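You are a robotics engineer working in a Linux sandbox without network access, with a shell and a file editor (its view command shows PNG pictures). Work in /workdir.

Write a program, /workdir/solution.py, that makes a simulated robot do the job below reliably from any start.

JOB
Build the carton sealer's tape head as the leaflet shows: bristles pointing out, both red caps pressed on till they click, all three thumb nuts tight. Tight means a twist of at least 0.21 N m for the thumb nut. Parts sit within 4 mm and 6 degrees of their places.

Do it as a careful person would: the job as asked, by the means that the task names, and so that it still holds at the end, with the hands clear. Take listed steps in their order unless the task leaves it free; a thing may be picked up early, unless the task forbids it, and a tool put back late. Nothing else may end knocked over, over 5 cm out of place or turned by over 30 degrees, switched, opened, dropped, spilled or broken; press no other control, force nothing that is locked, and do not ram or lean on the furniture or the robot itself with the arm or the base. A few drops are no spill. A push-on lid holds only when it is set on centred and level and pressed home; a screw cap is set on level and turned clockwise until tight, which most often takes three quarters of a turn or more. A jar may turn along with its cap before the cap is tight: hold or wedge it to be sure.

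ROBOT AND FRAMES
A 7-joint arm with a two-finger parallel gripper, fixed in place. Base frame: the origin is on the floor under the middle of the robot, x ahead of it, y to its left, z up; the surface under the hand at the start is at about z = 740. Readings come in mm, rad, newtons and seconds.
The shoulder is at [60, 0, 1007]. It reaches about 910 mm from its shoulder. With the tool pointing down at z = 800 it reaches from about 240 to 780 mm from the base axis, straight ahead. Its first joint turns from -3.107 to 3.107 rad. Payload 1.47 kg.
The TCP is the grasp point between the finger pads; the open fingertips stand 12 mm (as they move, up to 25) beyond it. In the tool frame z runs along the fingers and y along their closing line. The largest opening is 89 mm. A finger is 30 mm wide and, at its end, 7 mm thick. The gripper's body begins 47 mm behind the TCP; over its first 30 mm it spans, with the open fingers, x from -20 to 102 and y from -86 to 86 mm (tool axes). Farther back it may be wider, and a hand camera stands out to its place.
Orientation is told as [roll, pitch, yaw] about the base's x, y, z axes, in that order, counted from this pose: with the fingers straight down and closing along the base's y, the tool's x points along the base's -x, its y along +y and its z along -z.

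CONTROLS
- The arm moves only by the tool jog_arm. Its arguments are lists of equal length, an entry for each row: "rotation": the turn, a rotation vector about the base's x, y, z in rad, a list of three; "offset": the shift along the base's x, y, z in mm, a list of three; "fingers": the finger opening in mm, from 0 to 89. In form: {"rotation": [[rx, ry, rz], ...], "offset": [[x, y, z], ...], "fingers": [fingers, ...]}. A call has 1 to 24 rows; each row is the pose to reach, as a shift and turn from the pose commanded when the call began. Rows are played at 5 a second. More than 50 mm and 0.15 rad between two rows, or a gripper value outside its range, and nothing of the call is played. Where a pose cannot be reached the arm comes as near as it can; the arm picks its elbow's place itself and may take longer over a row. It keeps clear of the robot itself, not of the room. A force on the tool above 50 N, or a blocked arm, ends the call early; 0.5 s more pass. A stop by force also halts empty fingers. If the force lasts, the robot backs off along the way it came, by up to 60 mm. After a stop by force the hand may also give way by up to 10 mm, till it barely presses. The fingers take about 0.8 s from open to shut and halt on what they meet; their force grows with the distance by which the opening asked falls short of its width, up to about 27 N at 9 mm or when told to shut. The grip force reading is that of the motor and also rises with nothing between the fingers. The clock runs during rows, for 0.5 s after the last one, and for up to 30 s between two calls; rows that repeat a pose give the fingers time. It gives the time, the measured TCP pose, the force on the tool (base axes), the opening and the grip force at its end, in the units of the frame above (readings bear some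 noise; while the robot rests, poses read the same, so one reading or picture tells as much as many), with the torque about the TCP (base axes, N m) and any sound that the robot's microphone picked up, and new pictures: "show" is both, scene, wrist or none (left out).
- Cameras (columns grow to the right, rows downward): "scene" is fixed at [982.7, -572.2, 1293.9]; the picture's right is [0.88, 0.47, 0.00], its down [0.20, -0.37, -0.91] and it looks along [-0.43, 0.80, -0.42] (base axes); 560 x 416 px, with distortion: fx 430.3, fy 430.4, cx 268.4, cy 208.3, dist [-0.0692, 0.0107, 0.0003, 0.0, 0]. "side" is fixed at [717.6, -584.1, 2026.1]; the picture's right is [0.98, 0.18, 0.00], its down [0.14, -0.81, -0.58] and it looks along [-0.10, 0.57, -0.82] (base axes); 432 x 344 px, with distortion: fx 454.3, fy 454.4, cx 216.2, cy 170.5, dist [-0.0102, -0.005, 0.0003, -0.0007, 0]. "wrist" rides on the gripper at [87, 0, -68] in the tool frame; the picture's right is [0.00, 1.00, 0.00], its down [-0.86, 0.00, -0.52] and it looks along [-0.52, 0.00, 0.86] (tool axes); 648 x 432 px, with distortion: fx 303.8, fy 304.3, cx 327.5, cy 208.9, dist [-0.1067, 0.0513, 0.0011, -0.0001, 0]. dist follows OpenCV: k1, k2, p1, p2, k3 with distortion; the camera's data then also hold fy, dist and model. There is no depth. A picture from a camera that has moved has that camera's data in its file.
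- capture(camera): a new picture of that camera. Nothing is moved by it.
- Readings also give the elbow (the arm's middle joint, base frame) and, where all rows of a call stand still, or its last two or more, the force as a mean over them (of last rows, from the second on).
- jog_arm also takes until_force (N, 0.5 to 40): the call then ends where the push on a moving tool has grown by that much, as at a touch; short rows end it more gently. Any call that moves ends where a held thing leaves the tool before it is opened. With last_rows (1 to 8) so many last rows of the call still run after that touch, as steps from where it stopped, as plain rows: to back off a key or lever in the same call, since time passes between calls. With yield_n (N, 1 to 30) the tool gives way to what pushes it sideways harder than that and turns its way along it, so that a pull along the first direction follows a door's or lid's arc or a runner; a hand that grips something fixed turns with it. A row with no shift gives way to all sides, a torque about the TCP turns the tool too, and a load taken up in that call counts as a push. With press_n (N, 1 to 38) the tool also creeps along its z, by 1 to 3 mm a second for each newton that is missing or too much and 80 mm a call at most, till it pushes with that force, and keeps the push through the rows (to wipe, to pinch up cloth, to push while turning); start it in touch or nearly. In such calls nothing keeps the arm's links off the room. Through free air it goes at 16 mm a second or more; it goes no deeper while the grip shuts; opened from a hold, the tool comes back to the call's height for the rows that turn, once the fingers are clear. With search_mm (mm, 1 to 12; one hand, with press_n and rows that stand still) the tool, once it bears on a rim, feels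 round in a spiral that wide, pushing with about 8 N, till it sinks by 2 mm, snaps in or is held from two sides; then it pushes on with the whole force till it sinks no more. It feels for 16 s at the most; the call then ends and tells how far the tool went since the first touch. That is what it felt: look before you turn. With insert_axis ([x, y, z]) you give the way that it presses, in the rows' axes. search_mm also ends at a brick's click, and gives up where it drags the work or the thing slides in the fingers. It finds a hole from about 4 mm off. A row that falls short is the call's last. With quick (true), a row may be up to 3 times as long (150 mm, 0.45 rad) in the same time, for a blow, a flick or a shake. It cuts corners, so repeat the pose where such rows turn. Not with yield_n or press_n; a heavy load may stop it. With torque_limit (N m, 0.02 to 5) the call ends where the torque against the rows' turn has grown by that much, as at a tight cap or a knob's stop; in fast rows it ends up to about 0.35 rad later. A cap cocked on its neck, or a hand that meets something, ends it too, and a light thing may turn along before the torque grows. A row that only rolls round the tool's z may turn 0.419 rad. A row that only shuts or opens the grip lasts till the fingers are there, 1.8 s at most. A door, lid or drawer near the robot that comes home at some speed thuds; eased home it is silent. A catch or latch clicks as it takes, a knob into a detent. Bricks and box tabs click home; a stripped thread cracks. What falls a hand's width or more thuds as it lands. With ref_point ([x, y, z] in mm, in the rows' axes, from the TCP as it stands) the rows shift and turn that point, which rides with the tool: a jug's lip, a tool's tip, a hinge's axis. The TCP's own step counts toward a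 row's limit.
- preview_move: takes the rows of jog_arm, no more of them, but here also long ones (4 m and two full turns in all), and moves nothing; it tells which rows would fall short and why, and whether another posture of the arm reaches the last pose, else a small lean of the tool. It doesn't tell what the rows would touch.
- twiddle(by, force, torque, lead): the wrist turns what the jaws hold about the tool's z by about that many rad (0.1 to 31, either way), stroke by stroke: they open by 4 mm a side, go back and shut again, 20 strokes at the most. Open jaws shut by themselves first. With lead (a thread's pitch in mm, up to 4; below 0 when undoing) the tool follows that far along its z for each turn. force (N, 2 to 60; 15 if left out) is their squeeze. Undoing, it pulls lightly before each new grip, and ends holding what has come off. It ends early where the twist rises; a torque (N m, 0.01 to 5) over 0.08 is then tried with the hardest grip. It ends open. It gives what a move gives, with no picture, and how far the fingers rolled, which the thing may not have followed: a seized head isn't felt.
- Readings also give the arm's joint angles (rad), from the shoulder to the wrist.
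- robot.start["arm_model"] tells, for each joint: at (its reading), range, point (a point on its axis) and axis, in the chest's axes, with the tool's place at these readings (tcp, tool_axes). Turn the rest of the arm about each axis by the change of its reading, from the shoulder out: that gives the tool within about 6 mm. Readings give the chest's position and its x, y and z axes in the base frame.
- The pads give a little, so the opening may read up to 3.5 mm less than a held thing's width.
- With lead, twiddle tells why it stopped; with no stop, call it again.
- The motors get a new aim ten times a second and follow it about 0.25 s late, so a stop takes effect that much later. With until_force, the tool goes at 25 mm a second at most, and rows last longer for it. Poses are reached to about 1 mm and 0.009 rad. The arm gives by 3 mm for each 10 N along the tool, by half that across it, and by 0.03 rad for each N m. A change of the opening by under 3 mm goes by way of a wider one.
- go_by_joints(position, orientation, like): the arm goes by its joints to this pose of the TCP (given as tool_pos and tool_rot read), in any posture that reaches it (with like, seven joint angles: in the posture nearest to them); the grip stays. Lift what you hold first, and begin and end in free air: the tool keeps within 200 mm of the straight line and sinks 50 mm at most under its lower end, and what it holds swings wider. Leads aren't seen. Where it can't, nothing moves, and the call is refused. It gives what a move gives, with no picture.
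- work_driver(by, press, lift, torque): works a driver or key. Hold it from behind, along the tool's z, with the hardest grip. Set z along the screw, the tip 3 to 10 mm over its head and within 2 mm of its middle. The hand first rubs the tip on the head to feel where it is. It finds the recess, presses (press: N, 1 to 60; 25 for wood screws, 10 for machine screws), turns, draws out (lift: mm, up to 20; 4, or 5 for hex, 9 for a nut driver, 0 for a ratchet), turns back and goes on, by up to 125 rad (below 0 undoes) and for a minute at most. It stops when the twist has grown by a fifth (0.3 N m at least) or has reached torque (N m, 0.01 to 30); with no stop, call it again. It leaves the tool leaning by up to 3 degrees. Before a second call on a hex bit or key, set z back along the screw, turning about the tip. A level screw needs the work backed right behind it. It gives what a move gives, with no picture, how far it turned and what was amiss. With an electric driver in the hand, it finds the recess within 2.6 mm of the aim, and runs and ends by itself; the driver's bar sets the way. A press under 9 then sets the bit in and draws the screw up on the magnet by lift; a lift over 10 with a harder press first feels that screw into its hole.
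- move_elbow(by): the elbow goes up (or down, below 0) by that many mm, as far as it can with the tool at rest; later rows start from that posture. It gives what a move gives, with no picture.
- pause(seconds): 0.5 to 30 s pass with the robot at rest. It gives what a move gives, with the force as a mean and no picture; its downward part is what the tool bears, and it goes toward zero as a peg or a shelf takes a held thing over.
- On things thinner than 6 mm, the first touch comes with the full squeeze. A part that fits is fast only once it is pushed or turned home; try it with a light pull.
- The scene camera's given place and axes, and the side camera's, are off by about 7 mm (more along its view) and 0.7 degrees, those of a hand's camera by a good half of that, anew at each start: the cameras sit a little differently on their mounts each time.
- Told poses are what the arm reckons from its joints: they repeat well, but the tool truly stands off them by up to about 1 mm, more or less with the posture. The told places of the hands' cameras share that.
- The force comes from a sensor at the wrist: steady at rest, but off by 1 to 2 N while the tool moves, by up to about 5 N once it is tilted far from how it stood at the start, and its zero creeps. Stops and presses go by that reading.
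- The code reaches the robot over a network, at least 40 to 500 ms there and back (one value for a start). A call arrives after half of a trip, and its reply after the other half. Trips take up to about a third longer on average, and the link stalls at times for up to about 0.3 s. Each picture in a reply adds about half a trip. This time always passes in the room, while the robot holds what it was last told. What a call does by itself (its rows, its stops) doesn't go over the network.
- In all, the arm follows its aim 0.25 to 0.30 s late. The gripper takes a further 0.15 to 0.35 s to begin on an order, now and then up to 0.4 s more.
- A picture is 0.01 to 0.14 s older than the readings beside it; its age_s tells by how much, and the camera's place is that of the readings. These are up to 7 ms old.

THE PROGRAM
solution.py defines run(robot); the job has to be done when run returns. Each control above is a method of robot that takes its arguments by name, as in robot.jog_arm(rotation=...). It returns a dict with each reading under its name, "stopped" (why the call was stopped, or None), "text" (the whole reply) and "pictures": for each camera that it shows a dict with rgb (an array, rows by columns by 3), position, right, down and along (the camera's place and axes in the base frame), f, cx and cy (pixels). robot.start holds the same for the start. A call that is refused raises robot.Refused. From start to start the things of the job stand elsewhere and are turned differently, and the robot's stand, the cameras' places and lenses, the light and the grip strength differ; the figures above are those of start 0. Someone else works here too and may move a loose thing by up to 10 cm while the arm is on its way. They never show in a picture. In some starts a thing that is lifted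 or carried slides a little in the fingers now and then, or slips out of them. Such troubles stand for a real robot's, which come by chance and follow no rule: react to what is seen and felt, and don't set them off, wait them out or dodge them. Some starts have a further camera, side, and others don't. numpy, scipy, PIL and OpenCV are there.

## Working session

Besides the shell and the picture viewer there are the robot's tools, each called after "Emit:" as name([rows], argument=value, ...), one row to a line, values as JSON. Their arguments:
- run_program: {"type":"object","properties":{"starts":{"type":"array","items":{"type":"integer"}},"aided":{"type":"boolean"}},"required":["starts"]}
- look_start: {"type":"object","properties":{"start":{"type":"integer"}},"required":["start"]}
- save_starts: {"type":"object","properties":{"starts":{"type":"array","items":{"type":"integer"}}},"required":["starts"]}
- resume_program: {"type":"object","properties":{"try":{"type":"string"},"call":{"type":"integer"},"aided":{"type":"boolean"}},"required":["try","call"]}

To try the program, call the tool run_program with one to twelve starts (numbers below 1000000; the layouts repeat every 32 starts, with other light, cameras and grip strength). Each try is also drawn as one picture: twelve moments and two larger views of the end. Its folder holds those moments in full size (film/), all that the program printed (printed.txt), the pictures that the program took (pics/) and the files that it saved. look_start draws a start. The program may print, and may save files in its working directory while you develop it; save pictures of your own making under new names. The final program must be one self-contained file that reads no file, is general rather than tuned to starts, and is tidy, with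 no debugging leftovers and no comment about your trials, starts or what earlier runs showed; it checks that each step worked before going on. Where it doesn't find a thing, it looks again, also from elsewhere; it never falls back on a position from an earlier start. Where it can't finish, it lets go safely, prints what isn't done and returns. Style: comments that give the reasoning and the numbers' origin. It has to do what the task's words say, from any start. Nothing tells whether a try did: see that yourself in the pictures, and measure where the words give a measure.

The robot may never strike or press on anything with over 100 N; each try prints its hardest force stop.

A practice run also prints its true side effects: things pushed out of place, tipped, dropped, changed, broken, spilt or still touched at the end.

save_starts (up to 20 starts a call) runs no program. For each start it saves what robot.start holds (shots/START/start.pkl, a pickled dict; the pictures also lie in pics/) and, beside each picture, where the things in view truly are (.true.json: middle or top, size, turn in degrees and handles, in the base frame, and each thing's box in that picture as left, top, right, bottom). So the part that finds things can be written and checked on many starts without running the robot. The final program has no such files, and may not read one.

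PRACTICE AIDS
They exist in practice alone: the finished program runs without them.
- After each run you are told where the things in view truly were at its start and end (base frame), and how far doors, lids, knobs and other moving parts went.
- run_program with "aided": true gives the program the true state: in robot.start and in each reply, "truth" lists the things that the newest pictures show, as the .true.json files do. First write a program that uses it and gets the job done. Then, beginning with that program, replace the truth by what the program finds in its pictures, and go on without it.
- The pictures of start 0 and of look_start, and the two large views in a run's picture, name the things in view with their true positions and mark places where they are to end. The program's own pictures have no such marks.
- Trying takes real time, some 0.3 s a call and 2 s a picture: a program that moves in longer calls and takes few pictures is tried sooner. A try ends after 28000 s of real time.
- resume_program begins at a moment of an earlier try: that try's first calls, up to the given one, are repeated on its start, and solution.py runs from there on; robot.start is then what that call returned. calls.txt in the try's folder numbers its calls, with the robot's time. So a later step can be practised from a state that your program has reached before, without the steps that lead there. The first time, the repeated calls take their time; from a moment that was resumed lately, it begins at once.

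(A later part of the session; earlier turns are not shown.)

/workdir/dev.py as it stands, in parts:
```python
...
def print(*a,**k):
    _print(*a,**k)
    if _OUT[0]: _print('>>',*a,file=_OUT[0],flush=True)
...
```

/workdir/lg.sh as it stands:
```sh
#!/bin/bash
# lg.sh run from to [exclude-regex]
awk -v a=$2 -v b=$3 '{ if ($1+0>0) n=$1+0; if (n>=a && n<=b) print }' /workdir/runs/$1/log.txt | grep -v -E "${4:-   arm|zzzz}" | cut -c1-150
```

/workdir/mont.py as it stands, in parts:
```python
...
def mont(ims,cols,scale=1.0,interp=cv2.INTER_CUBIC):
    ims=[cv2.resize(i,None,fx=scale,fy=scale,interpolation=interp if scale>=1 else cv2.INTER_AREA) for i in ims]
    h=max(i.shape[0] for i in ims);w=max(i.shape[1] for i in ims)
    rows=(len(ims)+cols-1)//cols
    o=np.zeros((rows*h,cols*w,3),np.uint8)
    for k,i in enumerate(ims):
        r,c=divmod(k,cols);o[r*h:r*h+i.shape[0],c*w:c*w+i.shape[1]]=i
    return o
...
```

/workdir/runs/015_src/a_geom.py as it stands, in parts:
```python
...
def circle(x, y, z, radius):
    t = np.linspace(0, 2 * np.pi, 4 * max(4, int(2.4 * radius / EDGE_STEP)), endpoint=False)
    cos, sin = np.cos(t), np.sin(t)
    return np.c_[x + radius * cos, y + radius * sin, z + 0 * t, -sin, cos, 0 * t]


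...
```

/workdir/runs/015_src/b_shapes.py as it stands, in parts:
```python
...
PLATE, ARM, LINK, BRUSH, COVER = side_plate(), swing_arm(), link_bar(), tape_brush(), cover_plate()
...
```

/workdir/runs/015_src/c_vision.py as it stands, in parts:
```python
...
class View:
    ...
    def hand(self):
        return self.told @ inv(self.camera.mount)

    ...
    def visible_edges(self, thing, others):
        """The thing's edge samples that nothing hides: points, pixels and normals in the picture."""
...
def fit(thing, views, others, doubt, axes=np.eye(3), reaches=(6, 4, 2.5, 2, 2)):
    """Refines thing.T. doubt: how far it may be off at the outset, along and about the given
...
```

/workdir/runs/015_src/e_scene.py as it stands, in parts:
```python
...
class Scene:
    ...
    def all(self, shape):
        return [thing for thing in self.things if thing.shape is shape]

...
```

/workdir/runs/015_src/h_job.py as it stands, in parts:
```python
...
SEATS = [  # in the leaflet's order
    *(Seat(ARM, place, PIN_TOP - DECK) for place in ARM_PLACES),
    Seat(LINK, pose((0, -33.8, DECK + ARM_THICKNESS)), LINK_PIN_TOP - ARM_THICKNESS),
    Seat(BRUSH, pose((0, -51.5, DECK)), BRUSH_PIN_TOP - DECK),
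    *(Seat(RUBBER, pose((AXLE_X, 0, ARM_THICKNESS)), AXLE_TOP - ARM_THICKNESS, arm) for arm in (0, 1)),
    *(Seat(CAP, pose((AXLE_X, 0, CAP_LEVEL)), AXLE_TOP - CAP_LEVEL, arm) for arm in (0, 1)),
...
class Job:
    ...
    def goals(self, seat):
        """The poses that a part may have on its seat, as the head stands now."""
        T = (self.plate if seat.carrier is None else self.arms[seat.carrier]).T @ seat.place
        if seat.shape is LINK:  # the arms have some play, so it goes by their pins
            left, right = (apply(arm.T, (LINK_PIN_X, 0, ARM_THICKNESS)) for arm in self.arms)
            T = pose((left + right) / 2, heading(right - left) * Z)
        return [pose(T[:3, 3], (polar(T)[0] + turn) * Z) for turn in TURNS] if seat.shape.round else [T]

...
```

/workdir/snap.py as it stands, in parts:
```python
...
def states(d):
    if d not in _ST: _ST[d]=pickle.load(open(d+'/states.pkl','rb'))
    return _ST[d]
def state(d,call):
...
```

Emit:
run_program(starts=[57,59,64,65,66,67,68,69,76,78,87,90])

```text
start 57: the program ran to its end; ended at 1665 s after 417 calls; force stops 0; side effects: none; picture: runs/015_start57/film.png
truly, at the start (base frame, mm): tape head side plate middle [447.0, 360.0, 784.0], turned -44.0 degrees; black spacer middle [24.0, 635.0, 771.0], turned 83.0 degrees; black spacer middle [153.0, 361.0, 771.0], turned 146.0 degrees; black spacer middle [84.0, 398.0, 771.0], turned -98.0 degrees; white guide roller middle [498.0, 452.0, 767.0], turned -141.0 degrees; white guide roller middle [-23.0, 600.0, 767.0], turned -13.0 degrees; knurled brass roller middle [468.0, 500.0, 767.0], turned 23.0 degrees; yellow swing arm middle [451.0, 82.0, 775.0], turned -108.0 degrees; orange rubber roller middle [395.0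, 572.0, 765.0], turned 54.0 degrees; yellow swing arm middle [572.0, 107.0, 775.0], turned -53.0 degrees; orange rubber roller middle [289.0, 768.0, 765.0], turned -123.0 degrees; black link bar middle [362.0, 252.0, 759.0], turned -38.0 degrees; blue tape brush middle [626.0, 2.0, 770.0], turned 83.0 degrees; cover plate middle [739.0, 119.0, 768.0], turned -59.0 degrees; red retaining cap middle [23.0, 476.0, 748.0], turned 77.0 degrees; red retaining cap middle [121.0, 675.0, 748.0], turned -65.0 degrees
truly, at the end (base frame, mm): tape head side plate middle [447.0, 359.0, 784.0], turned -44.0 degrees; black spacer middle [445.0, 357.0, 780.0], turned 43.0 degrees; black spacer middle [400.0, 468.0, 780.0], turned -175.0 degrees; black spacer middle [557.0, 314.0, 780.0], turned 89.0 degrees; white guide roller middle [425.0, 439.0, 782.0], turned -136.0 degrees; white guide roller middle [528.0, 339.0, 782.0], turned -90.0 degrees; knurled brass roller middle [476.0, 389.0, 782.0], turned 60.0 degrees; yellow swing arm middle [380.0, 388.0, 784.0], turned -169.0 degrees; orange rubber roller middle [336.0, 381.0, 782.0], turned -25.0 degrees; yellow swing arm middle [478.0, 293.0, 784.0], turned -99.0 degrees; orange rubber roller middle [471.0, 249.0, 782.0], turned -75.0 degrees; black link bar middle [424.0, 335.0, 760.0], turned -44.0 degrees; blue tape brush middle [405.0, 316.0, 779.0], turned -44.0 degrees; cover plate middle [448.0, 360.0, 827.0], turned -44.0 degrees; red retaining cap middle [336.0, 380.0, 816.0], turned 21.0 degrees; red retaining cap middle [470.0, 249.0, 816.0], turned -119.0 degrees
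thumb nut: stands up to 0.27 N m
thumb nut: stopped in row 13: the held thing left the tool; the commanded pose is now the measured one
thumb nut: stands up to 0.29 N m
thumb nut: stopped in row 13: the held thing left the tool; the commanded pose is now the measured one
thumb nut: stands up to 0.26 N m
The tape head is built: each part was seen on its seat, the caps are pressed on, the nuts are tight.
calls 418 time 1665.0 cpu 540

start 59: the program ran to its end; ended at 1378 s after 348 calls; force stops 0; side effects: none; picture: runs/015_start59/film.png
truly, at the start (base frame, mm): tape head side plate middle [483.0, 3.0, 784.0], turned -83.0 degrees; black spacer middle [379.0, 149.0, 771.0], turned 136.0 degrees; black spacer middle [655.0, 13.0, 771.0], turned 170.0 degrees; black spacer middle [280.0, 165.0, 771.0], turned 172.0 degrees; white guide roller middle [602.0, 139.0, 767.0], turned 122.0 degrees; white guide roller middle [254.0, 314.0, 767.0], turned 132.0 degrees; knurled brass roller middle [339.0, 504.0, 767.0], turned -85.0 degrees; yellow swing arm middle [302.0, -80.0, 775.0], turned -172.0 degrees; orange rubber roller middle [596.0, 487.0, 765.0], turned -31.0 degrees; yellow swing arm middle [422.0, -448.0, 775.0], turned -159.0 degrees; orange rubber roller middle [725.0, 353.0, 765.0], turned -107.0 degrees; black link bar middle [320.0, 53.0, 759.0], turned -73.0 degrees; blue tape brush middle [382.0, -289.0, 770.0], turned -52.0 degrees; cover plate middle [629.0, -306.0, 770.0], turned -62.0 degrees; red retaining cap middle [248.0, 427.0, 748.0], turned 105.0 degrees; red retaining cap middle [268.0, 230.0, 748.0], turned -103.0 degrees
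truly, at the end (base frame, mm): tape head side plate middle [483.0, 3.0, 784.0], turned -83.0 degrees; black spacer middle [541.0, -101.0, 780.0], turned -6.0 degrees; black spacer middle [515.0, 117.0, 780.0], turned -177.0 degrees; black spacer middle [480.0, 3.0, 780.0], turned 121.0 degrees; white guide roller middle [516.0, 79.0, 782.0], turned 132.0 degrees; white guide roller middle [533.0, -64.0, 782.0], turned -9.0 degrees; knurled brass roller middle [524.0, 8.0, 782.0], turned -85.0 degrees; yellow swing arm middle [449.0, 67.0, 784.0], turned 152.0 degrees; orange rubber roller middle [432.0, -98.0, 782.0], turned -43.0 degrees; yellow swing arm middle [465.0, -68.0, 784.0], turned -138.0 degrees; orange rubber roller middle [409.0, 88.0, 782.0], turned -152.0 degrees; black link bar middle [449.0, -1.0, 760.0], turned 97.0 degrees; blue tape brush middle [423.0, -4.0, 779.0], turned -84.0 degrees; cover plate middle [484.0, 3.0, 827.0], turned -83.0 degrees; red retaining cap middle [432.0, -98.0, 816.0], turned 8.0 degrees; red retaining cap middle [409.0, 88.0, 816.0], turned -106.0 degrees
thumb nut: stands up to 0.27 N m
thumb nut: stands up to 0.26 N m
thumb nut: stands up to 0.27 N m
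The tape head is built: each part was seen on its seat, the caps are pressed on, the nuts are tight.
calls 349 time 1378.1 cpu 374

start 64: the program ran to its end; ended at 1316 s after 350 calls; force stops 0; side effects: none; picture: runs/015_start64/film.png
truly, at the start (base frame, mm): tape head side plate middle [521.0, 367.0, 784.0], turned 122.0 degrees; black spacer middle [152.0, 401.0, 771.0], turned 37.0 degrees; black spacer middle [407.0, 606.0, 771.0], turned 15.0 degrees; black spacer middle [338.0, 695.0, 771.0], turned -86.0 degrees; white guide roller middle [423.0, 278.0, 767.0], turned -31.0 degrees; white guide roller middle [315.0, 453.0, 767.0], turned -122.0 degrees; knurled brass roller middle [105.0, 615.0, 767.0], turned -18.0 degrees; yellow swing arm middle [666.0, 257.0, 775.0], turned 51.0 degrees; orange rubber roller middle [14.0, 520.0, 765.0], turned 96.0 degrees; yellow swing arm middle [491.0, 132.0, 775.0], turned 101.0 degrees; orange rubber roller middle [352.0, 487.0, 765.0], turned 138.0 degrees; black link bar middle [350.0, 235.0, 759.0], turned -24.0 degrees; blue tape brush middle [571.0, -19.0, 770.0], turned 23.0 degrees; cover plate middle [857.0, 131.0, 766.0], turned 65.0 degrees; red retaining cap middle [431.0, 513.0, 748.0], turned 3.0 degrees; red retaining cap middle [209.0, 687.0, 748.0], turned -25.0 degrees
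truly, at the end (base frame, mm): tape head side plate middle [521.0, 366.0, 784.0], turned 122.0 degrees; black spacer middle [425.0, 437.0, 780.0], turned 100.0 degrees; black spacer middle [541.0, 249.0, 780.0], turned 58.0 degrees; black spacer middle [524.0, 368.0, 780.0], turned -176.0 degrees; white guide roller middle [448.0, 406.0, 782.0], turned -96.0 degrees; white guide roller middle [523.0, 284.0, 782.0], turned -61.0 degrees; knurled brass roller middle [485.0, 345.0, 782.0], turned -20.0 degrees; yellow swing arm middle [579.0, 323.0, 784.0], turned -3.0 degrees; orange rubber roller middle [526.0, 480.0, 782.0], turned 107.0 degrees; yellow swing arm middle [508.0, 438.0, 784.0], turned 67.0 degrees; orange rubber roller middle [625.0, 321.0, 782.0], turned 79.0 degrees; black link bar middle [549.0, 385.0, 760.0], turned 122.0 degrees; blue tape brush middle [573.0, 399.0, 779.0], turned 121.0 degrees; cover plate middle [521.0, 366.0, 827.0], turned 122.0 degrees; red retaining cap middle [624.0, 320.0, 816.0], turned -51.0 degrees; red retaining cap middle [526.0, 480.0, 816.0], turned -117.0 degrees
thumb nut: stands up to 0.44 N m
thumb nut: stands up to 0.44 N m
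thumb nut: stands up to 0.24 N m
The tape head is built: each part was seen on its seat, the caps are pressed on, the nuts are tight.
calls 351 time 1315.6 cpu 375

start 65: the program ran to its end; ended at 1475 s after 401 calls; force stops 0; side effects: none; picture: runs/015_start65/film.png
truly, at the start (base frame, mm): tape head side plate middle [502.0, 373.0, 784.0], turned 124.0 degrees; black spacer middle [137.0, 448.0, 771.0], turned 52.0 degrees; black spacer middle [166.0, 424.0, 771.0], turned -72.0 degrees; black spacer middle [186.0, 614.0, 780.0], turned -57.0 degrees; white guide roller middle [617.0, 460.0, 767.0], turned -173.0 degrees; white guide roller middle [44.0, 615.0, 751.0], turned 47.0 degrees; knurled brass roller middle [90.0, 740.0, 767.0], turned 176.0 degrees; yellow swing arm middle [527.0, 142.0, 775.0], turned -29.0 degrees; orange rubber roller middle [224.0, 685.0, 765.0], turned -159.0 degrees; yellow swing arm middle [693.0, 174.0, 775.0], turned 147.0 degrees; orange rubber roller middle [355.0, 647.0, 765.0], turned 101.0 degrees; black link bar middle [367.0, 293.0, 759.0], turned -61.0 degrees; blue tape brush middle [657.0, 11.0, 770.0], turned 93.0 degrees; cover plate middle [866.0, 200.0, 770.0], turned 124.0 degrees; red retaining cap middle [395.0, 612.0, 748.0], turned -39.0 degrees; red retaining cap middle [346.0, 758.0, 748.0], turned -164.0 degrees
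truly, at the end (base frame, mm): tape head side plate middle [502.0, 373.0, 784.0], turned 125.0 degrees; black spacer middle [403.0, 438.0, 780.0], turned 24.0 degrees; black spacer middle [528.0, 257.0, 780.0], turned 61.0 degrees; black spacer middle [505.0, 375.0, 780.0], turned -95.0 degrees; white guide roller middle [508.0, 289.0, 782.0], turned -84.0 degrees; white guide roller middle [427.0, 409.0, 782.0], turned -27.0 degrees; knurled brass roller middle [467.0, 349.0, 782.0], turned 130.0 degrees; yellow swing arm middle [562.0, 332.0, 784.0], turned 0.0 degrees; orange rubber roller middle [501.0, 486.0, 782.0], turned -143.0 degrees; yellow swing arm middle [485.0, 444.0, 784.0], turned 70.0 degrees; orange rubber roller middle [608.0, 332.0, 782.0], turned -9.0 degrees; black link bar middle [530.0, 392.0, 760.0], turned -55.0 degrees; blue tape brush middle [553.0, 408.0, 779.0], turned 125.0 degrees; cover plate middle [502.0, 372.0, 827.0], turned 124.0 degrees; red retaining cap middle [608.0, 331.0, 816.0], turned -160.0 degrees; red retaining cap middle [501.0, 486.0, 816.0], turned 146.0 degrees
cover plate: it has slid too far in the fingers
thumb nut: stands up to 0.34 N m
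thumb nut: stands up to 0.40 N m
thumb nut: stands up to 0.27 N m
The tape head is built: each part was seen on its seat, the caps are pressed on, the nuts are tight.
calls 402 time 1475.2 cpu 389

start 66: the program ran to its end; ended at 1645 s after 380 calls; force stops 0; side effects: none; picture: runs/015_start66/film.png
truly, at the start (base frame, mm): tape head side plate middle [519.0, 21.0, 784.0], turned -90.0 degrees; black spacer middle [338.0, 335.0, 771.0], turned -44.0 degrees; black spacer middle [305.0, 118.0, 771.0], turned -131.0 degrees; black spacer middle [394.0, 130.0, 771.0], turned -105.0 degrees; white guide roller middle [640.0, 229.0, 767.0], turned 140.0 degrees; white guide roller middle [512.0, 494.0, 767.0], turned -51.0 degrees; knurled brass roller middle [410.0, 81.0, 767.0], turned 175.0 degrees; yellow swing arm middle [371.0, -435.0, 775.0], turned -116.0 degrees; orange rubber roller middle [323.0, 202.0, 758.0], turned 85.0 degrees; yellow swing arm middle [427.0, -229.0, 775.0], turned -27.0 degrees; orange rubber roller middle [320.0, 404.0, 765.0], turned 151.0 degrees; black link bar middle [345.0, 24.0, 759.0], turned -91.0 degrees; blue tape brush middle [402.0, -141.0, 770.0], turned 21.0 degrees; cover plate middle [602.0, -444.0, 756.0], turned -30.0 degrees; red retaining cap middle [576.0, 353.0, 748.0], turned -130.0 degrees; red retaining cap middle [572.0, 270.0, 748.0], turned -170.0 degrees
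truly, at the end (base frame, mm): tape head side plate middle [519.0, 21.0, 784.0], turned -90.0 degrees; black spacer middle [516.0, 22.0, 780.0], turned -93.0 degrees; black spacer middle [563.0, -89.0, 780.0], turned 102.0 degrees; black spacer middle [564.0, 132.0, 780.0], turned -31.0 degrees; white guide roller middle [561.0, 93.0, 782.0], turned 144.0 degrees; white guide roller middle [561.0, -50.0, 782.0], turned 166.0 degrees; knurled brass roller middle [561.0, 21.0, 782.0], turned 106.0 degrees; yellow swing arm middle [493.0, -47.0, 784.0], turned -145.0 degrees; orange rubber roller middle [456.0, -73.0, 782.0], turned 52.0 degrees; yellow swing arm middle [494.0, 89.0, 784.0], turned 144.0 degrees; orange rubber roller middle [457.0, 115.0, 782.0], turned 140.0 degrees; black link bar middle [486.0, 21.0, 760.0], turned 90.0 degrees; blue tape brush middle [458.0, 21.0, 779.0], turned -90.0 degrees; cover plate middle [519.0, 22.0, 827.0], turned -90.0 degrees; red retaining cap middle [456.0, -72.0, 816.0], turned -160.0 degrees; red retaining cap middle [457.0, 116.0, 816.0], turned 133.0 degrees
thumb nut: stands up to 0.27 N m
thumb nut: stands up to 0.27 N m
thumb nut: stands up to 0.30 N m
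The tape head is built: each part was seen on its seat, the caps are pressed on, the nuts are tight.
calls 381 time 1645.2 cpu 428

start 67: the program ran to its end; ended at 1514 s after 363 calls; force stops 0; side effects: none; picture: runs/015_start67/film.png
truly, at the start (base frame, mm): tape head side plate middle [485.0, -65.0, 784.0], turned -95.0 degrees; black spacer middle [549.0, 293.0, 771.0], turned 13.0 degrees; black spacer middle [361.0, 247.0, 780.0], turned 91.0 degrees; black spacer middle [368.0, -1.0, 771.0], turned 8.0 degrees; white guide roller middle [667.0, 255.0, 767.0], turned 25.0 degrees; white guide roller middle [458.0, 165.0, 767.0], turned 15.0 degrees; knurled brass roller middle [588.0, 247.0, 767.0], turned -23.0 degrees; yellow swing arm middle [321.0, -541.0, 775.0], turned -12.0 degrees; orange rubber roller middle [239.0, 117.0, 765.0], turned 90.0 degrees; yellow swing arm middle [362.0, -259.0, 775.0], turned -84.0 degrees; orange rubber roller middle [405.0, 138.0, 774.0], turned -114.0 degrees; black link bar middle [278.0, -6.0, 759.0], turned -88.0 degrees; blue tape brush middle [328.0, -409.0, 770.0], turned -147.0 degrees; cover plate middle [548.0, -368.0, 772.0], turned -109.0 degrees; red retaining cap middle [571.0, 104.0, 748.0], turned 64.0 degrees; red retaining cap middle [632.0, 88.0, 748.0], turned -62.0 degrees
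truly, at the end (base frame, mm): tape head side plate middle [484.0, -65.0, 784.0], turned -95.0 degrees; black spacer middle [519.0, -178.0, 780.0], turned -129.0 degrees; black spacer middle [481.0, -64.0, 780.0], turned 55.0 degrees; black spacer middle [539.0, 40.0, 780.0], turned 73.0 degrees; white guide roller middle [519.0, -140.0, 782.0], turned -74.0 degrees; white guide roller middle [532.0, 3.0, 782.0], turned 68.0 degrees; knurled brass roller middle [526.0, -69.0, 782.0], turned -11.0 degrees; yellow swing arm middle [452.0, -130.0, 784.0], turned -150.0 degrees; orange rubber roller middle [413.0, -153.0, 782.0], turned 108.0 degrees; yellow swing arm middle [465.0, 6.0, 784.0], turned 139.0 degrees; orange rubber roller middle [431.0, 36.0, 782.0], turned -175.0 degrees; black link bar middle [451.0, -61.0, 760.0], turned 85.0 degrees; blue tape brush middle [424.0, -59.0, 779.0], turned -95.0 degrees; cover plate middle [485.0, -65.0, 827.0], turned -95.0 degrees; red retaining cap middle [431.0, 35.0, 816.0], turned -17.0 degrees; red retaining cap middle [413.0, -153.0, 816.0], turned -169.0 degrees
thumb nut: stands up to 0.37 N m
thumb nut: stands up to 0.36 N m
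thumb nut: stands up to 0.42 N m
The tape head is built: each part was seen on its seat, the caps are pressed on, the nuts are tight.
calls 364 time 1514.2 cpu 405

start 68: the program ran to its end; ended at 1431 s after 370 calls; force stops 0; side effects: none; picture: runs/015_start68/film.png
truly, at the start (base frame, mm): tape head side plate middle [531.0, -114.0, 784.0], turned 34.0 degrees; black spacer middle [414.0, 175.0, 780.0], turned 176.0 degrees; black spacer middle [312.0, 157.0, 771.0], turned -22.0 degrees; black spacer middle [415.0, 99.0, 780.0], turned 107.0 degrees; white guide roller middle [373.0, 110.0, 776.0], turned -79.0 degrees; white guide roller middle [313.0, 289.0, 767.0], turned 159.0 degrees; knurled brass roller middle [461.0, 163.0, 776.0], turned 104.0 degrees; yellow swing arm middle [412.0, -388.0, 775.0], turned -137.0 degrees; orange rubber roller middle [409.0, 344.0, 765.0], turned 175.0 degrees; yellow swing arm middle [363.0, -517.0, 775.0], turned -91.0 degrees; orange rubber roller middle [313.0, -1.0, 765.0], turned 37.0 degrees; black link bar middle [342.0, -240.0, 759.0], turned -92.0 degrees; blue tape brush middle [314.0, -641.0, 770.0], turned 138.0 degrees; cover plate middle [571.0, -437.0, 772.0], turned 95.0 degrees; red retaining cap middle [645.0, 61.0, 748.0], turned -130.0 degrees; red retaining cap middle [542.0, 171.0, 748.0], turned -77.0 degrees
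truly, at the end (base frame, mm): tape head side plate middle [531.0, -114.0, 784.0], turned 34.0 degrees; black spacer middle [597.0, -16.0, 780.0], turned 148.0 degrees; black spacer middle [532.0, -116.0, 780.0], turned -98.0 degrees; black spacer middle [414.0, -138.0, 780.0], turned 145.0 degrees; white guide roller middle [447.0, -119.0, 782.0], turned -101.0 degrees; white guide roller middle [567.0, -39.0, 782.0], turned 150.0 degrees; knurled brass roller middle [508.0, -79.0, 782.0], turned -72.0 degrees; yellow swing arm middle [489.0, -173.0, 784.0], turned -91.0 degrees; orange rubber roller middle [644.0, -113.0, 782.0], turned 149.0 degrees; yellow swing arm middle [602.0, -97.0, 784.0], turned -21.0 degrees; orange rubber roller middle [488.0, -219.0, 782.0], turned -54.0 degrees; black link bar middle [550.0, -141.0, 760.0], turned 34.0 degrees; blue tape brush middle [565.0, -164.0, 779.0], turned 35.0 degrees; cover plate middle [531.0, -114.0, 827.0], turned 34.0 degrees; red retaining cap middle [488.0, -218.0, 816.0], turned -73.0 degrees; red retaining cap middle [644.0, -113.0, 816.0], turned -109.0 degrees
orange roller: it slipped out of the fingers
thumb nut: stands up to 0.33 N m
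thumb nut: stands up to 0.31 N m
thumb nut: stands up to 0.37 N m
The tape head is built: each part was seen on its seat, the caps are pressed on, the nuts are tight.
calls 371 time 1430.5 cpu 421

start 69: the program ran to its end; ended at 1609 s after 474 calls; force stops 0; side effects: none; picture: runs/015_start69/film.png
truly, at the start (base frame, mm): tape head side plate middle [582.0, 215.0, 784.0], turned -50.0 degrees; black spacer middle [433.0, 549.0, 771.0], turned 177.0 degrees; black spacer middle [707.0, 251.0, 771.0], turned -16.0 degrees; black spacer middle [541.0, 603.0, 771.0], turned -112.0 degrees; white guide roller middle [436.0, 202.0, 767.0], turned -168.0 degrees; white guide roller middle [238.0, 272.0, 767.0], turned 108.0 degrees; knurled brass roller middle [480.0, 172.0, 767.0], turned 127.0 degrees; yellow swing arm middle [635.0, -13.0, 775.0], turned -160.0 degrees; orange rubber roller middle [254.0, 518.0, 765.0], turned -65.0 degrees; yellow swing arm middle [799.0, -74.0, 775.0], turned 148.0 degrees; orange rubber roller middle [452.0, 362.0, 758.0], turned 134.0 degrees; black link bar middle [492.0, 69.0, 759.0], turned -50.0 degrees; blue tape brush middle [743.0, 95.0, 770.0], turned 70.0 degrees; cover plate middle [955.0, 29.0, 768.0], turned 96.0 degrees; red retaining cap middle [227.0, 602.0, 748.0], turned 41.0 degrees; red retaining cap middle [314.0, 498.0, 748.0], turned 48.0 degrees
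truly, at the end (base frame, mm): tape head side plate middle [581.0, 215.0, 784.0], turned -50.0 degrees; black spacer middle [687.0, 160.0, 780.0], turned 15.0 degrees; black spacer middle [545.0, 328.0, 780.0], turned 57.0 degrees; black spacer middle [578.0, 213.0, 780.0], turned -170.0 degrees; white guide roller middle [567.0, 297.0, 782.0], turned -91.0 degrees; white guide roller middle [660.0, 187.0, 782.0], turned -22.0 degrees; knurled brass roller middle [613.0, 242.0, 782.0], turned -172.0 degrees; yellow swing arm middle [518.0, 249.0, 784.0], turned -174.0 degrees; orange rubber roller middle [594.0, 103.0, 782.0], turned -124.0 degrees; yellow swing arm middle [605.0, 146.0, 784.0], turned -105.0 degrees; orange rubber roller middle [473.0, 244.0, 782.0], turned -93.0 degrees; black link bar middle [556.0, 193.0, 760.0], turned -50.0 degrees; blue tape brush middle [535.0, 175.0, 779.0], turned -49.0 degrees; cover plate middle [581.0, 215.0, 827.0], turned -50.0 degrees; red retaining cap middle [594.0, 103.0, 816.0], turned -8.0 degrees; red retaining cap middle [473.0, 245.0, 816.0], turned 15.0 degrees
swing arm: it is not on its seat
tape brush: the fingers shut to 0 mm, not 14
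thumb nut: stands up to 0.36 N m
thumb nut: it slipped out of the fingers
thumb nut: stands up to 0.36 N m
thumb nut: stands up to 0.40 N m
The tape head is built: each part was seen on its seat, the caps are pressed on, the nuts are tight.
calls 475 time 1609.0 cpu 456

start 76: the program ran to its end; ended at 1342 s after 364 calls; force stops 0; side effects: none; picture: runs/015_start76/film.png
truly, at the start (base frame, mm): tape head side plate middle [573.0, 343.0, 784.0], turned 45.0 degrees; black spacer middle [434.0, 649.0, 771.0], turned 35.0 degrees; black spacer middle [437.0, 461.0, 771.0], turned -37.0 degrees; black spacer middle [255.0, 472.0, 780.0], turned -132.0 degrees; white guide roller middle [486.0, 478.0, 767.0], turned 130.0 degrees; white guide roller middle [367.0, 563.0, 767.0], turned -64.0 degrees; knurled brass roller middle [452.0, 137.0, 767.0], turned 102.0 degrees; yellow swing arm middle [548.0, 63.0, 775.0], turned -58.0 degrees; orange rubber roller middle [184.0, 687.0, 765.0], turned 117.0 degrees; yellow swing arm middle [687.0, 319.0, 775.0], turned -137.0 degrees; orange rubber roller middle [301.0, 727.0, 765.0], turned -75.0 degrees; black link bar middle [357.0, 254.0, 759.0], turned -44.0 degrees; blue tape brush middle [645.0, 189.0, 770.0], turned -30.0 degrees; cover plate middle [803.0, 59.0, 756.0], turned 9.0 degrees; red retaining cap middle [90.0, 483.0, 748.0], turned 37.0 degrees; red retaining cap middle [541.0, 459.0, 748.0], turned -89.0 degrees
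truly, at the end (base frame, mm): tape head side plate middle [573.0, 343.0, 784.0], turned 45.0 degrees; black spacer middle [575.0, 341.0, 780.0], turned -21.0 degrees; black spacer middle [463.0, 296.0, 780.0], turned -7.0 degrees; black spacer middle [618.0, 452.0, 780.0], turned -130.0 degrees; white guide roller middle [492.0, 321.0, 782.0], turned 119.0 degrees; white guide roller middle [594.0, 423.0, 782.0], turned -42.0 degrees; knurled brass roller middle [543.0, 372.0, 782.0], turned 15.0 degrees; yellow swing arm middle [639.0, 372.0, 784.0], turned -9.0 degrees; orange rubber roller middle [552.0, 232.0, 782.0], turned 138.0 degrees; yellow swing arm middle [544.0, 276.0, 784.0], turned -80.0 degrees; orange rubber roller middle [684.0, 365.0, 782.0], turned -143.0 degrees; black link bar middle [589.0, 310.0, 770.0], turned -134.0 degrees; blue tape brush middle [616.0, 300.0, 779.0], turned 45.0 degrees; cover plate middle [573.0, 343.0, 827.0], turned 45.0 degrees; red retaining cap middle [684.0, 365.0, 816.0], turned 26.0 degrees; red retaining cap middle [552.0, 232.0, 816.0], turned 12.0 degrees
orange roller: the fingers met something on their way to it
thumb nut: stands up to 0.27 N m
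thumb nut: stands up to 0.34 N m
thumb nut: stands up to 0.25 N m
The tape head is built: each part was seen on its seat, the caps are pressed on, the nuts are tight.
calls 365 time 1341.9 cpu 342

start 78: the program ran to its end; ended at 1378 s after 368 calls; force stops 0; side effects: none; picture: runs/015_start78/film.png
truly, at the start (base frame, mm): tape head side plate middle [634.0, 185.0, 784.0], turned 142.0 degrees; black spacer middle [433.0, 409.0, 771.0], turned -161.0 degrees; black spacer middle [105.0, 450.0, 771.0], turned 64.0 degrees; black spacer middle [436.0, 53.0, 771.0], turned -55.0 degrees; white guide roller middle [283.0, 239.0, 767.0], turned -93.0 degrees; white guide roller middle [550.0, 394.0, 767.0], turned -129.0 degrees; knurled brass roller middle [192.0, 412.0, 776.0], turned -129.0 degrees; yellow swing arm middle [664.0, -127.0, 775.0], turned -119.0 degrees; orange rubber roller middle [462.0, 652.0, 765.0], turned 138.0 degrees; yellow swing arm middle [614.0, -7.0, 775.0], turned -26.0 degrees; orange rubber roller middle [339.0, 178.0, 765.0], turned -22.0 degrees; black link bar middle [492.0, 115.0, 759.0], turned -80.0 degrees; blue tape brush middle [749.0, -58.0, 770.0], turned 164.0 degrees; cover plate middle [913.0, 23.0, 771.0], turned -7.0 degrees; red retaining cap middle [181.0, 503.0, 748.0], turned -117.0 degrees; red retaining cap middle [419.0, 532.0, 748.0], turned 141.0 degrees
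truly, at the end (base frame, mm): tape head side plate middle [634.0, 185.0, 784.0], turned 142.0 degrees; black spacer middle [520.0, 217.0, 780.0], turned -179.0 degrees; black spacer middle [637.0, 187.0, 780.0], turned 27.0 degrees; black spacer middle [694.0, 82.0, 780.0], turned -100.0 degrees; white guide roller middle [552.0, 196.0, 782.0], turned -73.0 degrees; white guide roller middle [666.0, 108.0, 782.0], turned 172.0 degrees; knurled brass roller middle [609.0, 152.0, 782.0], turned -81.0 degrees; yellow swing arm middle [597.0, 247.0, 784.0], turned 87.0 degrees; orange rubber roller middle [600.0, 292.0, 782.0], turned -162.0 degrees; yellow swing arm middle [704.0, 164.0, 784.0], turned 17.0 degrees; orange rubber roller middle [747.0, 177.0, 782.0], turned -70.0 degrees; black link bar middle [655.0, 212.0, 760.0], turned -38.0 degrees; blue tape brush middle [672.0, 233.0, 779.0], turned 141.0 degrees; cover plate middle [635.0, 184.0, 827.0], turned 142.0 degrees; red retaining cap middle [600.0, 292.0, 816.0], turned -165.0 degrees; red retaining cap middle [748.0, 177.0, 816.0], turned 25.0 degrees
thumb nut: stands up to 0.35 N m
thumb nut: stands up to 0.36 N m
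thumb nut: stands up to 0.27 N m
The tape head is built: each part was seen on its seat, the caps are pressed on, the nuts are tight.
calls 369 time 1378.3 cpu 388

start 87: the program ran to its end; ended at 1504 s after 409 calls; force stops 0; side effects: none; picture: runs/015_start87/film.png
truly, at the start (base frame, mm): tape head side plate middle [391.0, 364.0, 784.0], turned -49.0 degrees; black spacer middle [274.0, 617.0, 771.0], turned 8.0 degrees; black spacer middle [215.0, 338.0, 771.0], turned 123.0 degrees; black spacer middle [239.0, 746.0, 771.0], turned -63.0 degrees; white guide roller middle [175.0, 715.0, 767.0], turned 108.0 degrees; white guide roller middle [6.0, 614.0, 767.0], turned -116.0 degrees; knurled brass roller middle [483.0, 445.0, 767.0], turned -66.0 degrees; yellow swing arm middle [586.0, 88.0, 775.0], turned -34.0 degrees; orange rubber roller middle [99.0, 390.0, 765.0], turned 51.0 degrees; yellow swing arm middle [609.0, 284.0, 775.0], turned 168.0 degrees; orange rubber roller middle [380.0, 751.0, 765.0], turned -54.0 degrees; black link bar middle [300.0, 266.0, 759.0], turned -52.0 degrees; blue tape brush middle [448.0, 100.0, 770.0], turned 43.0 degrees; cover plate middle [817.0, 165.0, 769.0], turned -163.0 degrees; red retaining cap middle [221.0, 705.0, 748.0], turned -138.0 degrees; red retaining cap middle [158.0, 343.0, 748.0], turned 175.0 degrees
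truly, at the end (base frame, mm): tape head side plate middle [391.0, 364.0, 784.0], turned -49.0 degrees; black spacer middle [388.0, 361.0, 780.0], turned 77.0 degrees; black spacer middle [352.0, 476.0, 780.0], turned 161.0 degrees; black spacer middle [496.0, 310.0, 780.0], turned 152.0 degrees; white guide roller middle [375.0, 445.0, 782.0], turned 157.0 degrees; white guide roller middle [469.0, 337.0, 782.0], turned 99.0 degrees; knurled brass roller middle [422.0, 391.0, 782.0], turned -20.0 degrees; yellow swing arm middle [416.0, 295.0, 784.0], turned -104.0 degrees; orange rubber roller middle [282.0, 393.0, 782.0], turned -33.0 degrees; yellow swing arm middle [326.0, 398.0, 784.0], turned -174.0 degrees; orange rubber roller middle [405.0, 251.0, 782.0], turned 5.0 degrees; black link bar middle [366.0, 342.0, 760.0], turned 131.0 degrees; blue tape brush middle [344.0, 323.0, 779.0], turned -50.0 degrees; cover plate middle [391.0, 363.0, 827.0], turned -49.0 degrees; red retaining cap middle [405.0, 252.0, 816.0], turned -162.0 degrees; red retaining cap middle [282.0, 393.0, 816.0], turned 116.0 degrees
black spacer: stopped in row 11: the held thing left the tool; the commanded pose is now the measured one
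thumb nut: stands up to 0.30 N m
thumb nut: stands up to 0.35 N m
thumb nut: stands up to 0.28 N m
The tape head is built: each part was seen on its seat, the caps are pressed on, the nuts are tight.
calls 410 time 1504.4 cpu 419

start 90: the program ran to its end; ended at 1465 s after 388 calls; force stops 0; side effects: none; picture: runs/015_start90/film.png
truly, at the start (base frame, mm): tape head side plate middle [527.0, -129.0, 784.0], turned 51.0 degrees; black spacer middle [566.0, 340.0, 771.0], turned -148.0 degrees; black spacer middle [601.0, 298.0, 771.0], turned 97.0 degrees; black spacer middle [448.0, 251.0, 780.0], turned -98.0 degrees; white guide roller middle [521.0, 93.0, 767.0], turned -156.0 degrees; white guide roller middle [333.0, 352.0, 767.0], turned 163.0 degrees; knurled brass roller middle [308.0, 83.0, 767.0], turned 175.0 degrees; yellow swing arm middle [379.0, -488.0, 775.0], turned 172.0 degrees; orange rubber roller middle [659.0, 134.0, 765.0], turned 62.0 degrees; yellow swing arm middle [295.0, -107.0, 775.0], turned 79.0 degrees; orange rubber roller middle [534.0, 126.0, 758.0], turned -85.0 degrees; black link bar middle [355.0, -100.0, 759.0], turned -90.0 degrees; blue tape brush middle [675.0, -416.0, 770.0], turned -47.0 degrees; cover plate middle [552.0, -420.0, 772.0], turned -92.0 degrees; red retaining cap middle [548.0, 44.0, 748.0], turned 58.0 degrees; red retaining cap middle [567.0, 97.0, 748.0], turned 102.0 degrees
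truly, at the end (base frame, mm): tape head side plate middle [526.0, -129.0, 784.0], turned 51.0 degrees; black spacer middle [530.0, -131.0, 780.0], turned 149.0 degrees; black spacer middle [562.0, -15.0, 780.0], turned 51.0 degrees; black spacer middle [422.0, -186.0, 780.0], turned -160.0 degrees; white guide roller middle [449.0, -158.0, 782.0], turned -145.0 degrees; white guide roller middle [540.0, -47.0, 782.0], turned 165.0 degrees; knurled brass roller middle [494.0, -102.0, 782.0], turned 113.0 degrees; yellow swing arm middle [590.0, -94.0, 784.0], turned -6.0 degrees; orange rubber roller middle [514.0, -242.0, 782.0], turned -84.0 degrees; yellow swing arm middle [503.0, -198.0, 784.0], turned -76.0 degrees; orange rubber roller middle [635.0, -99.0, 782.0], turned 114.0 degrees; black link bar middle [552.0, -151.0, 760.0], turned -130.0 degrees; blue tape brush middle [575.0, -167.0, 779.0], turned 51.0 degrees; cover plate middle [526.0, -129.0, 827.0], turned 51.0 degrees; red retaining cap middle [514.0, -242.0, 816.0], turned -81.0 degrees; red retaining cap middle [635.0, -99.0, 816.0], turned 80.0 degrees
thumb nut: it slipped out of the fingers
thumb nut: stands up to 0.45 N m
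thumb nut: stands up to 0.34 N m
thumb nut: stands up to 0.29 N m
The tape head is built: each part was seen on its seat, the caps are pressed on, the nuts are tight.
calls 389 time 1464.7 cpu 446
```

```bash
cd /workdir; ./lg.sh 015_start76 62 150 zzz
```

```text
 64   plate 0.97 [-0.0 -0.7 -0.1 0 1 0]
 64   arm 1.00 [-0.1 -0.0 0.0 -1 -0 2]
 64 seated True 0.93 [0.4 0.0 0.0 -1 -3 -1]
 64 == link bar 165
 66 close look True [-0.3 -0.1 0.0 -0 -0 -1]
 66 plan link b 0 True [0.9 391.8 781.5 0 0 1463] [0.6 689.8 781.7 0 -0 226] 33.80 3.67 3.22
 68 shut 16.00 15.80 28.20 [0 0.2 0.3]
 69 gripped 0.74 [-0.1 0.0 0.1 -0 -0 -1]
 72   held 0.77 [0.0 0.0 0.0 -0 -0 2]
 72   plate 0.97 [-0.2 0.3 0.1 -1 -1 0]
 72   arm 0.44 [-0.1 -0.0 -0.0 -0 0 1]
 72   arm 0.89 [0.2 -0.1 -0.0 1 0 0]
 72  error [-0.2 -0.4 -14.6 -5 3 -0]
 74   held 0.79 [0.0 0.0 0.0 0 -0 -0]
 74   plate 0.97 [0.0 0.0 0.3 -0 -1 0]
 74   arm 0.72 [-0.1 0.0 -0.0 0 0 2]
 74   arm 0.88 [-0.0 -0.0 0.0 -0 1 -1]
 74  error [0.1 0.2 -0.7 5 -2 -1]
 75 entry True -5.00 [0.1 0.5 1.0]
 76 down 5.00 [0.5 0.5 0.7] 
 79   plate 0.93 [0.1 -0.2 -0.2 -1 -0 -1]
 79   arm 0.72 [0.1 0.1 -0.0 0 0 0]
 79   arm 0.96 [-0.1 -0.0 -0.0 2 1 1]
 79 seated True 0.79 [0.2 -0.2 1.3 -2 3 4]
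 79 == tape brush 193
 81 close look True [-0.4 0.8 -0.0 -0 0 9]
 81 plan tape b 0 True [0.3 623.2 803.0 -0 -0 742] [0.5 629.3 811.4 -4 -1 1850] 61.80 30.00 11.42
 83 shut 44.00 43.80 27.80 [0.2 -0.1 0.2]
 84 gripped 0.87 [0.5 -0.7 -0.3 -2 -2 -9]
 87   held 0.87 [-0.1 0.0 0.1 -2 -1 -3]
 87   plate 0.92 [0.1 0.3 0.0 2 2 1]
 87   arm 0.84 [-0.1 -0.1 0.0 -1 -2 -3]
 87   arm 0.95 [-0.2 -0.1 0.0 -1 -4 -1]
 87  error [0.6 0.4 -16.4 3 1 1]
 89   held 0.88 [-0.1 0.0 0.1 -2 -1 -2]
 89   plate 0.91 [0.1 -0.0 0.1 1 0 0]
 89   arm 0.82 [0.1 0.0 -0.0 -1 -2 -0]
 89   arm 0.94 [0.0 -0.0 -0.0 -1 -1 0]
 89  error [-0.3 0.4 0.2 3 1 -7]
 90 entry True -5.00 [0.2 -0.3 -0.1]
 91 down -1.50 [-0.4 -0.7 3.0] 
 94   plate 0.94 [0.0 0.0 -0.5 -0 1 -0]
 94   arm 0.85 [0.0 0.0 0.0 0 -0 -0]
 94   arm 0.95 [0.0 0.0 -0.0 -0 -0 -0]
 94 seated True 0.94 [0.2 0.3 -0.0 2 -4 9]
 94 == orange roller 221
 96 close look True [-0.8 0.2 0.0 0 -0 0]
 96 plan orange 0 True [1.2 764.3 790.1 113 -421 262] [0.4 543.8 806.3 -436 2 -1574] 54 30.00 15.09
 97 TROUBLE [1.2 761.6 804.6 109 -428 263] 233.40
>> orange roller: the fingers met something on their way to it
104   gone: orange roller [302.0 727.0 765.0] -0.00
104   found: [('orange ', 353, 718, 765, 0.0, 0.93)]
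106 close look True [-0.5 0.2 0.0 0 -0 0]
106 plan orange 0 True [1.4 697.1 789.8 -0 -0 -0] [0.4 543.8 806.0 -0 -0 1309] 54 30.00 17.04
108 shut 35.60 36 27.90 [-0.2 0.3 0.2]
109 gripped 0.92 [0.5 1.3 -0.0 10 -4 -0]
112   held 0.93 [-0.0 0.0 0.1 -1 3 0]
112   plate 0.95 [0.1 -0.4 0.3 -1 0 -1]
112   arm 0.87 [-0.1 0.0 -0.0 1 1 2]
112   arm 0.88 [-0.0 0.2 0.0 -0 -2 0]
112  error [0.4 0.6 -15.7 0 -2 1]
114   held 0.95 [-0.0 0.0 0.1 -0 4 0]
114   plate 0.92 [0.1 0.1 0.0 0 0 -0]
114   arm 0.79 [0.1 0.1 0.0 1 -1 -1]
114   arm 0.88 [-0.1 0.0 -0.0 -0 -1 0]
114  error [0.2 -0.1 0.5 1 -3 2]
115 entry True -5.00 [0.2 -0.2 -0.6]
116 down 0.82 [0.5 0 -0.2] stopped in row 13: the force on the tool
119   plate 0.92 [-0.1 0.4 -0.1 0 0 0]
119   arm 0.77 [0.0 -0.2 0.0 -0 -0 9]
119   arm 0.68 [-0.2 0.1 -0.0 -0 0 -0]
119 seated True 0.88 [-0.4 0.1 0.6 -7 -2 -0]
119 == orange roller 288
121 close look True [0.3 0.0 0.0 0 -0 0]
121 plan orange 0 True [1.2 774.3 790.2 -0 -436 0] [0.5 721.3 806.9 -219 -378 -525] 54 30.00 16.00
123 shut 35.60 36 27.80 [0.6 0.3 -0.1]
124 gripped 0.93 [0.7 0.2 -0.1 -4 -3 -0]
127   held 0.94 [0.0 0.1 -0.0 1 -3 2]
127   plate 0.96 [-0.1 -0.2 0.2 0 -1 -0]
127   arm 0.60 [-0.1 -0.2 -0.0 0 0 -2]
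127   arm 0.95 [0.5 -0.3 -0.0 1 2 2]
127  error [0.1 -0.6 -16.2 -3 1 -0]
129   held 0.93 [0.0 0.0 -0.0 1 -2 2]
129   plate 0.98 [0.3 0.1 0.1 0 -0 2]
129   arm 0.76 [-0.2 -0.1 -0.0 0 -0 -2]
129   arm 0.94 [-0.0 0.1 -0.0 2 2 -3]
129  error [-0.1 0.4 -0.1 -3 1 -1]
130 entry True -5.00 [0.1 0.6 -0.2]
131 down 0.02 [-0.5 0.5 2.2] 
134   plate 0.91 [0.1 -0.0 0.1 -0 -1 -2]
134   arm 0.68 [0.1 -0.0 -0.0 0 0 -2]
134   arm 0.91 [-0.4 0.2 -0.0 2 2 6]
134 seated True 0.93 [0.2 -0.0 1.2 2 -1 0]
134 == red cap 318
138 close look True [-0.5 -0.1 -0.0 0 -0 0]
138 plan red ca 0 True [0.8 664.6 767.6 -0 0 -1571] [0.4 544.2 835.3 -0 0 524] 35.80 23.29 2.62
140 shut 17.60 17.80 27.60 [0 0 -0.2]
141 gripped 0.97 [-0.1 0.2 -0.1 -0 -0 -0]
144   held 1.00 [-0.1 -0.0 -0.1 -0 0 -0]
144   plate 0.96 [0.0 -0.1 -0.3 0 -1 0]
144   arm 0.82 [0.1 0.2 -0.0 2 3 2]
144   arm 0.00 [-0.1 -0.1 0.0 0 0 0]
144  error [0.1 0.2 -16.6 4 6 0]
146   held 1.00 [-0.1 0.0 -0.1 -0 0 -0]
146   plate 0.95 [-0.2 -0.2 -0.1 -0 -0 1]
146   arm 0.79 [-0.1 0.0 -0.0 1 3 0]
146   arm 0.00 [-0.1 -0.1 0.0 0 0 0]
146  error [0.3 -0.3 0.1 -4 2 -0]
147 entry True -5.00 [-0.1 -0.1 -0.1]
148 SOUND heard snap
148 down 0.64 [-1.2 -1.3 3.9] 
```

```bash
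cd /workdir && export OMP_NUM_THREADS=1 OPENBLAS_NUM_THREADS=1 && cat > /tmp/t4.py <<'E'
import sys;sys.path.insert(0,'/workdir')
from snap import *
d='runs/015_start76';O=[];S=''
for c in sorted(states(d)):
    if c<79: continue
    j,V=state(d,c);l=j.scene.all(LINK)[0];v=V[c]
    if c==79: l.T=j.goals(SEATS[2])[0]
    n=len(v.visible_edges(l,j.scene.things)[0])
    if n>25:
        T=l.T;s=fit(l,[v],j.scene.things,(1,1,1,.01,.01,.05));S+=f'{c}:{n}/{s:.2f} '
print(S)
E
python3 /tmp/t4.py
```

```text
79:159/0.79 81:128/0.34 84:103/0.22 87:206/0.37 89:202/0.35 94:207/0.36 112:151/0.54 114:151/0.46 119:153/0.43 127:73/0.08 134:60/0.90 144:87/0.59 146:86/0.59 151:88/0.76 159:71/0.22 166:91/0.79 168:73/0.28 174:116/0.58 176:117/0.42 181:117/0.28 189:122/0.56 191:90/0.74 196:112/0.54 204:169/0.78 206:171/0.65 211:168/0.69 219:77/0.65 221:79/0.33 226:74/0.25 234:152/0.61 236:150/0.64 241:138/0.67 249:168/0.79 251:169/0.82 253:167/0.79 258:200/0.78 266:148/0.11 347:108/0.61 349:104/0.72 362:100/0.60 
```

View /workdir/runs/015_start76/film.png

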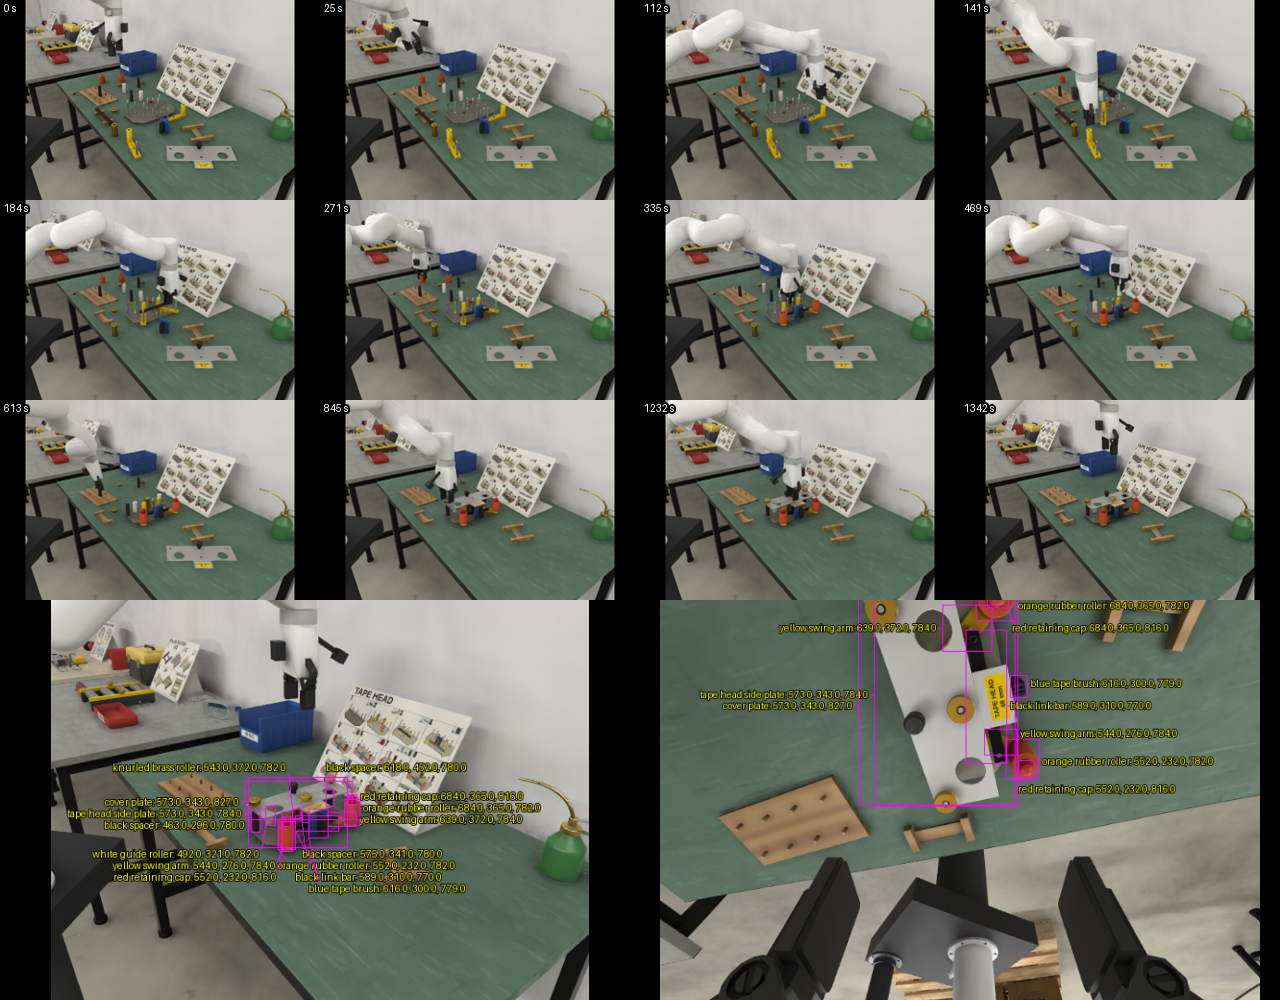

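```bash
cd /workdir && export OMP_NUM_THREADS=1 OPENBLAS_NUM_THREADS=1 && cat > /tmp/t4.py <<'E'
import sys;sys.path.insert(0,'/workdir')
from snap import *
d='runs/015_start76';O=[]
for c in (66,69,74,79,87,204):
    j,V=state(d,c);l=j.scene.all(LINK)[0];v=V[c]
    if c==79: l.T=j.goals(SEATS[2])[0]
    if c==74: l.T=v.hand@j.held
    im=np.clip(v.rgb*1.5,0,255).astype('u1')[:,:,::-1].copy()
    for p in v.visible_edges(l,j.scene.things)[1]: cv2.circle(im,tuple((p+.5).astype(int)),0,(255,0,255),1)
    O.append(im)
cv2.imwrite('/tmp/a.png',mont(O,3))
E
python3 /tmp/t4.py; grep "link" runs/015_start76/log.txt | head -3
```

```text
 34   found: [('link ba', 350, 262, 759, 0.0, 0.79)]
 64 == link bar 165
 66 plan link b 0 True [0.9 391.8 781.5 0 0 1463] [0.6 689.8 781.7 0 -0 226] 33.80 3.67 3.22
```

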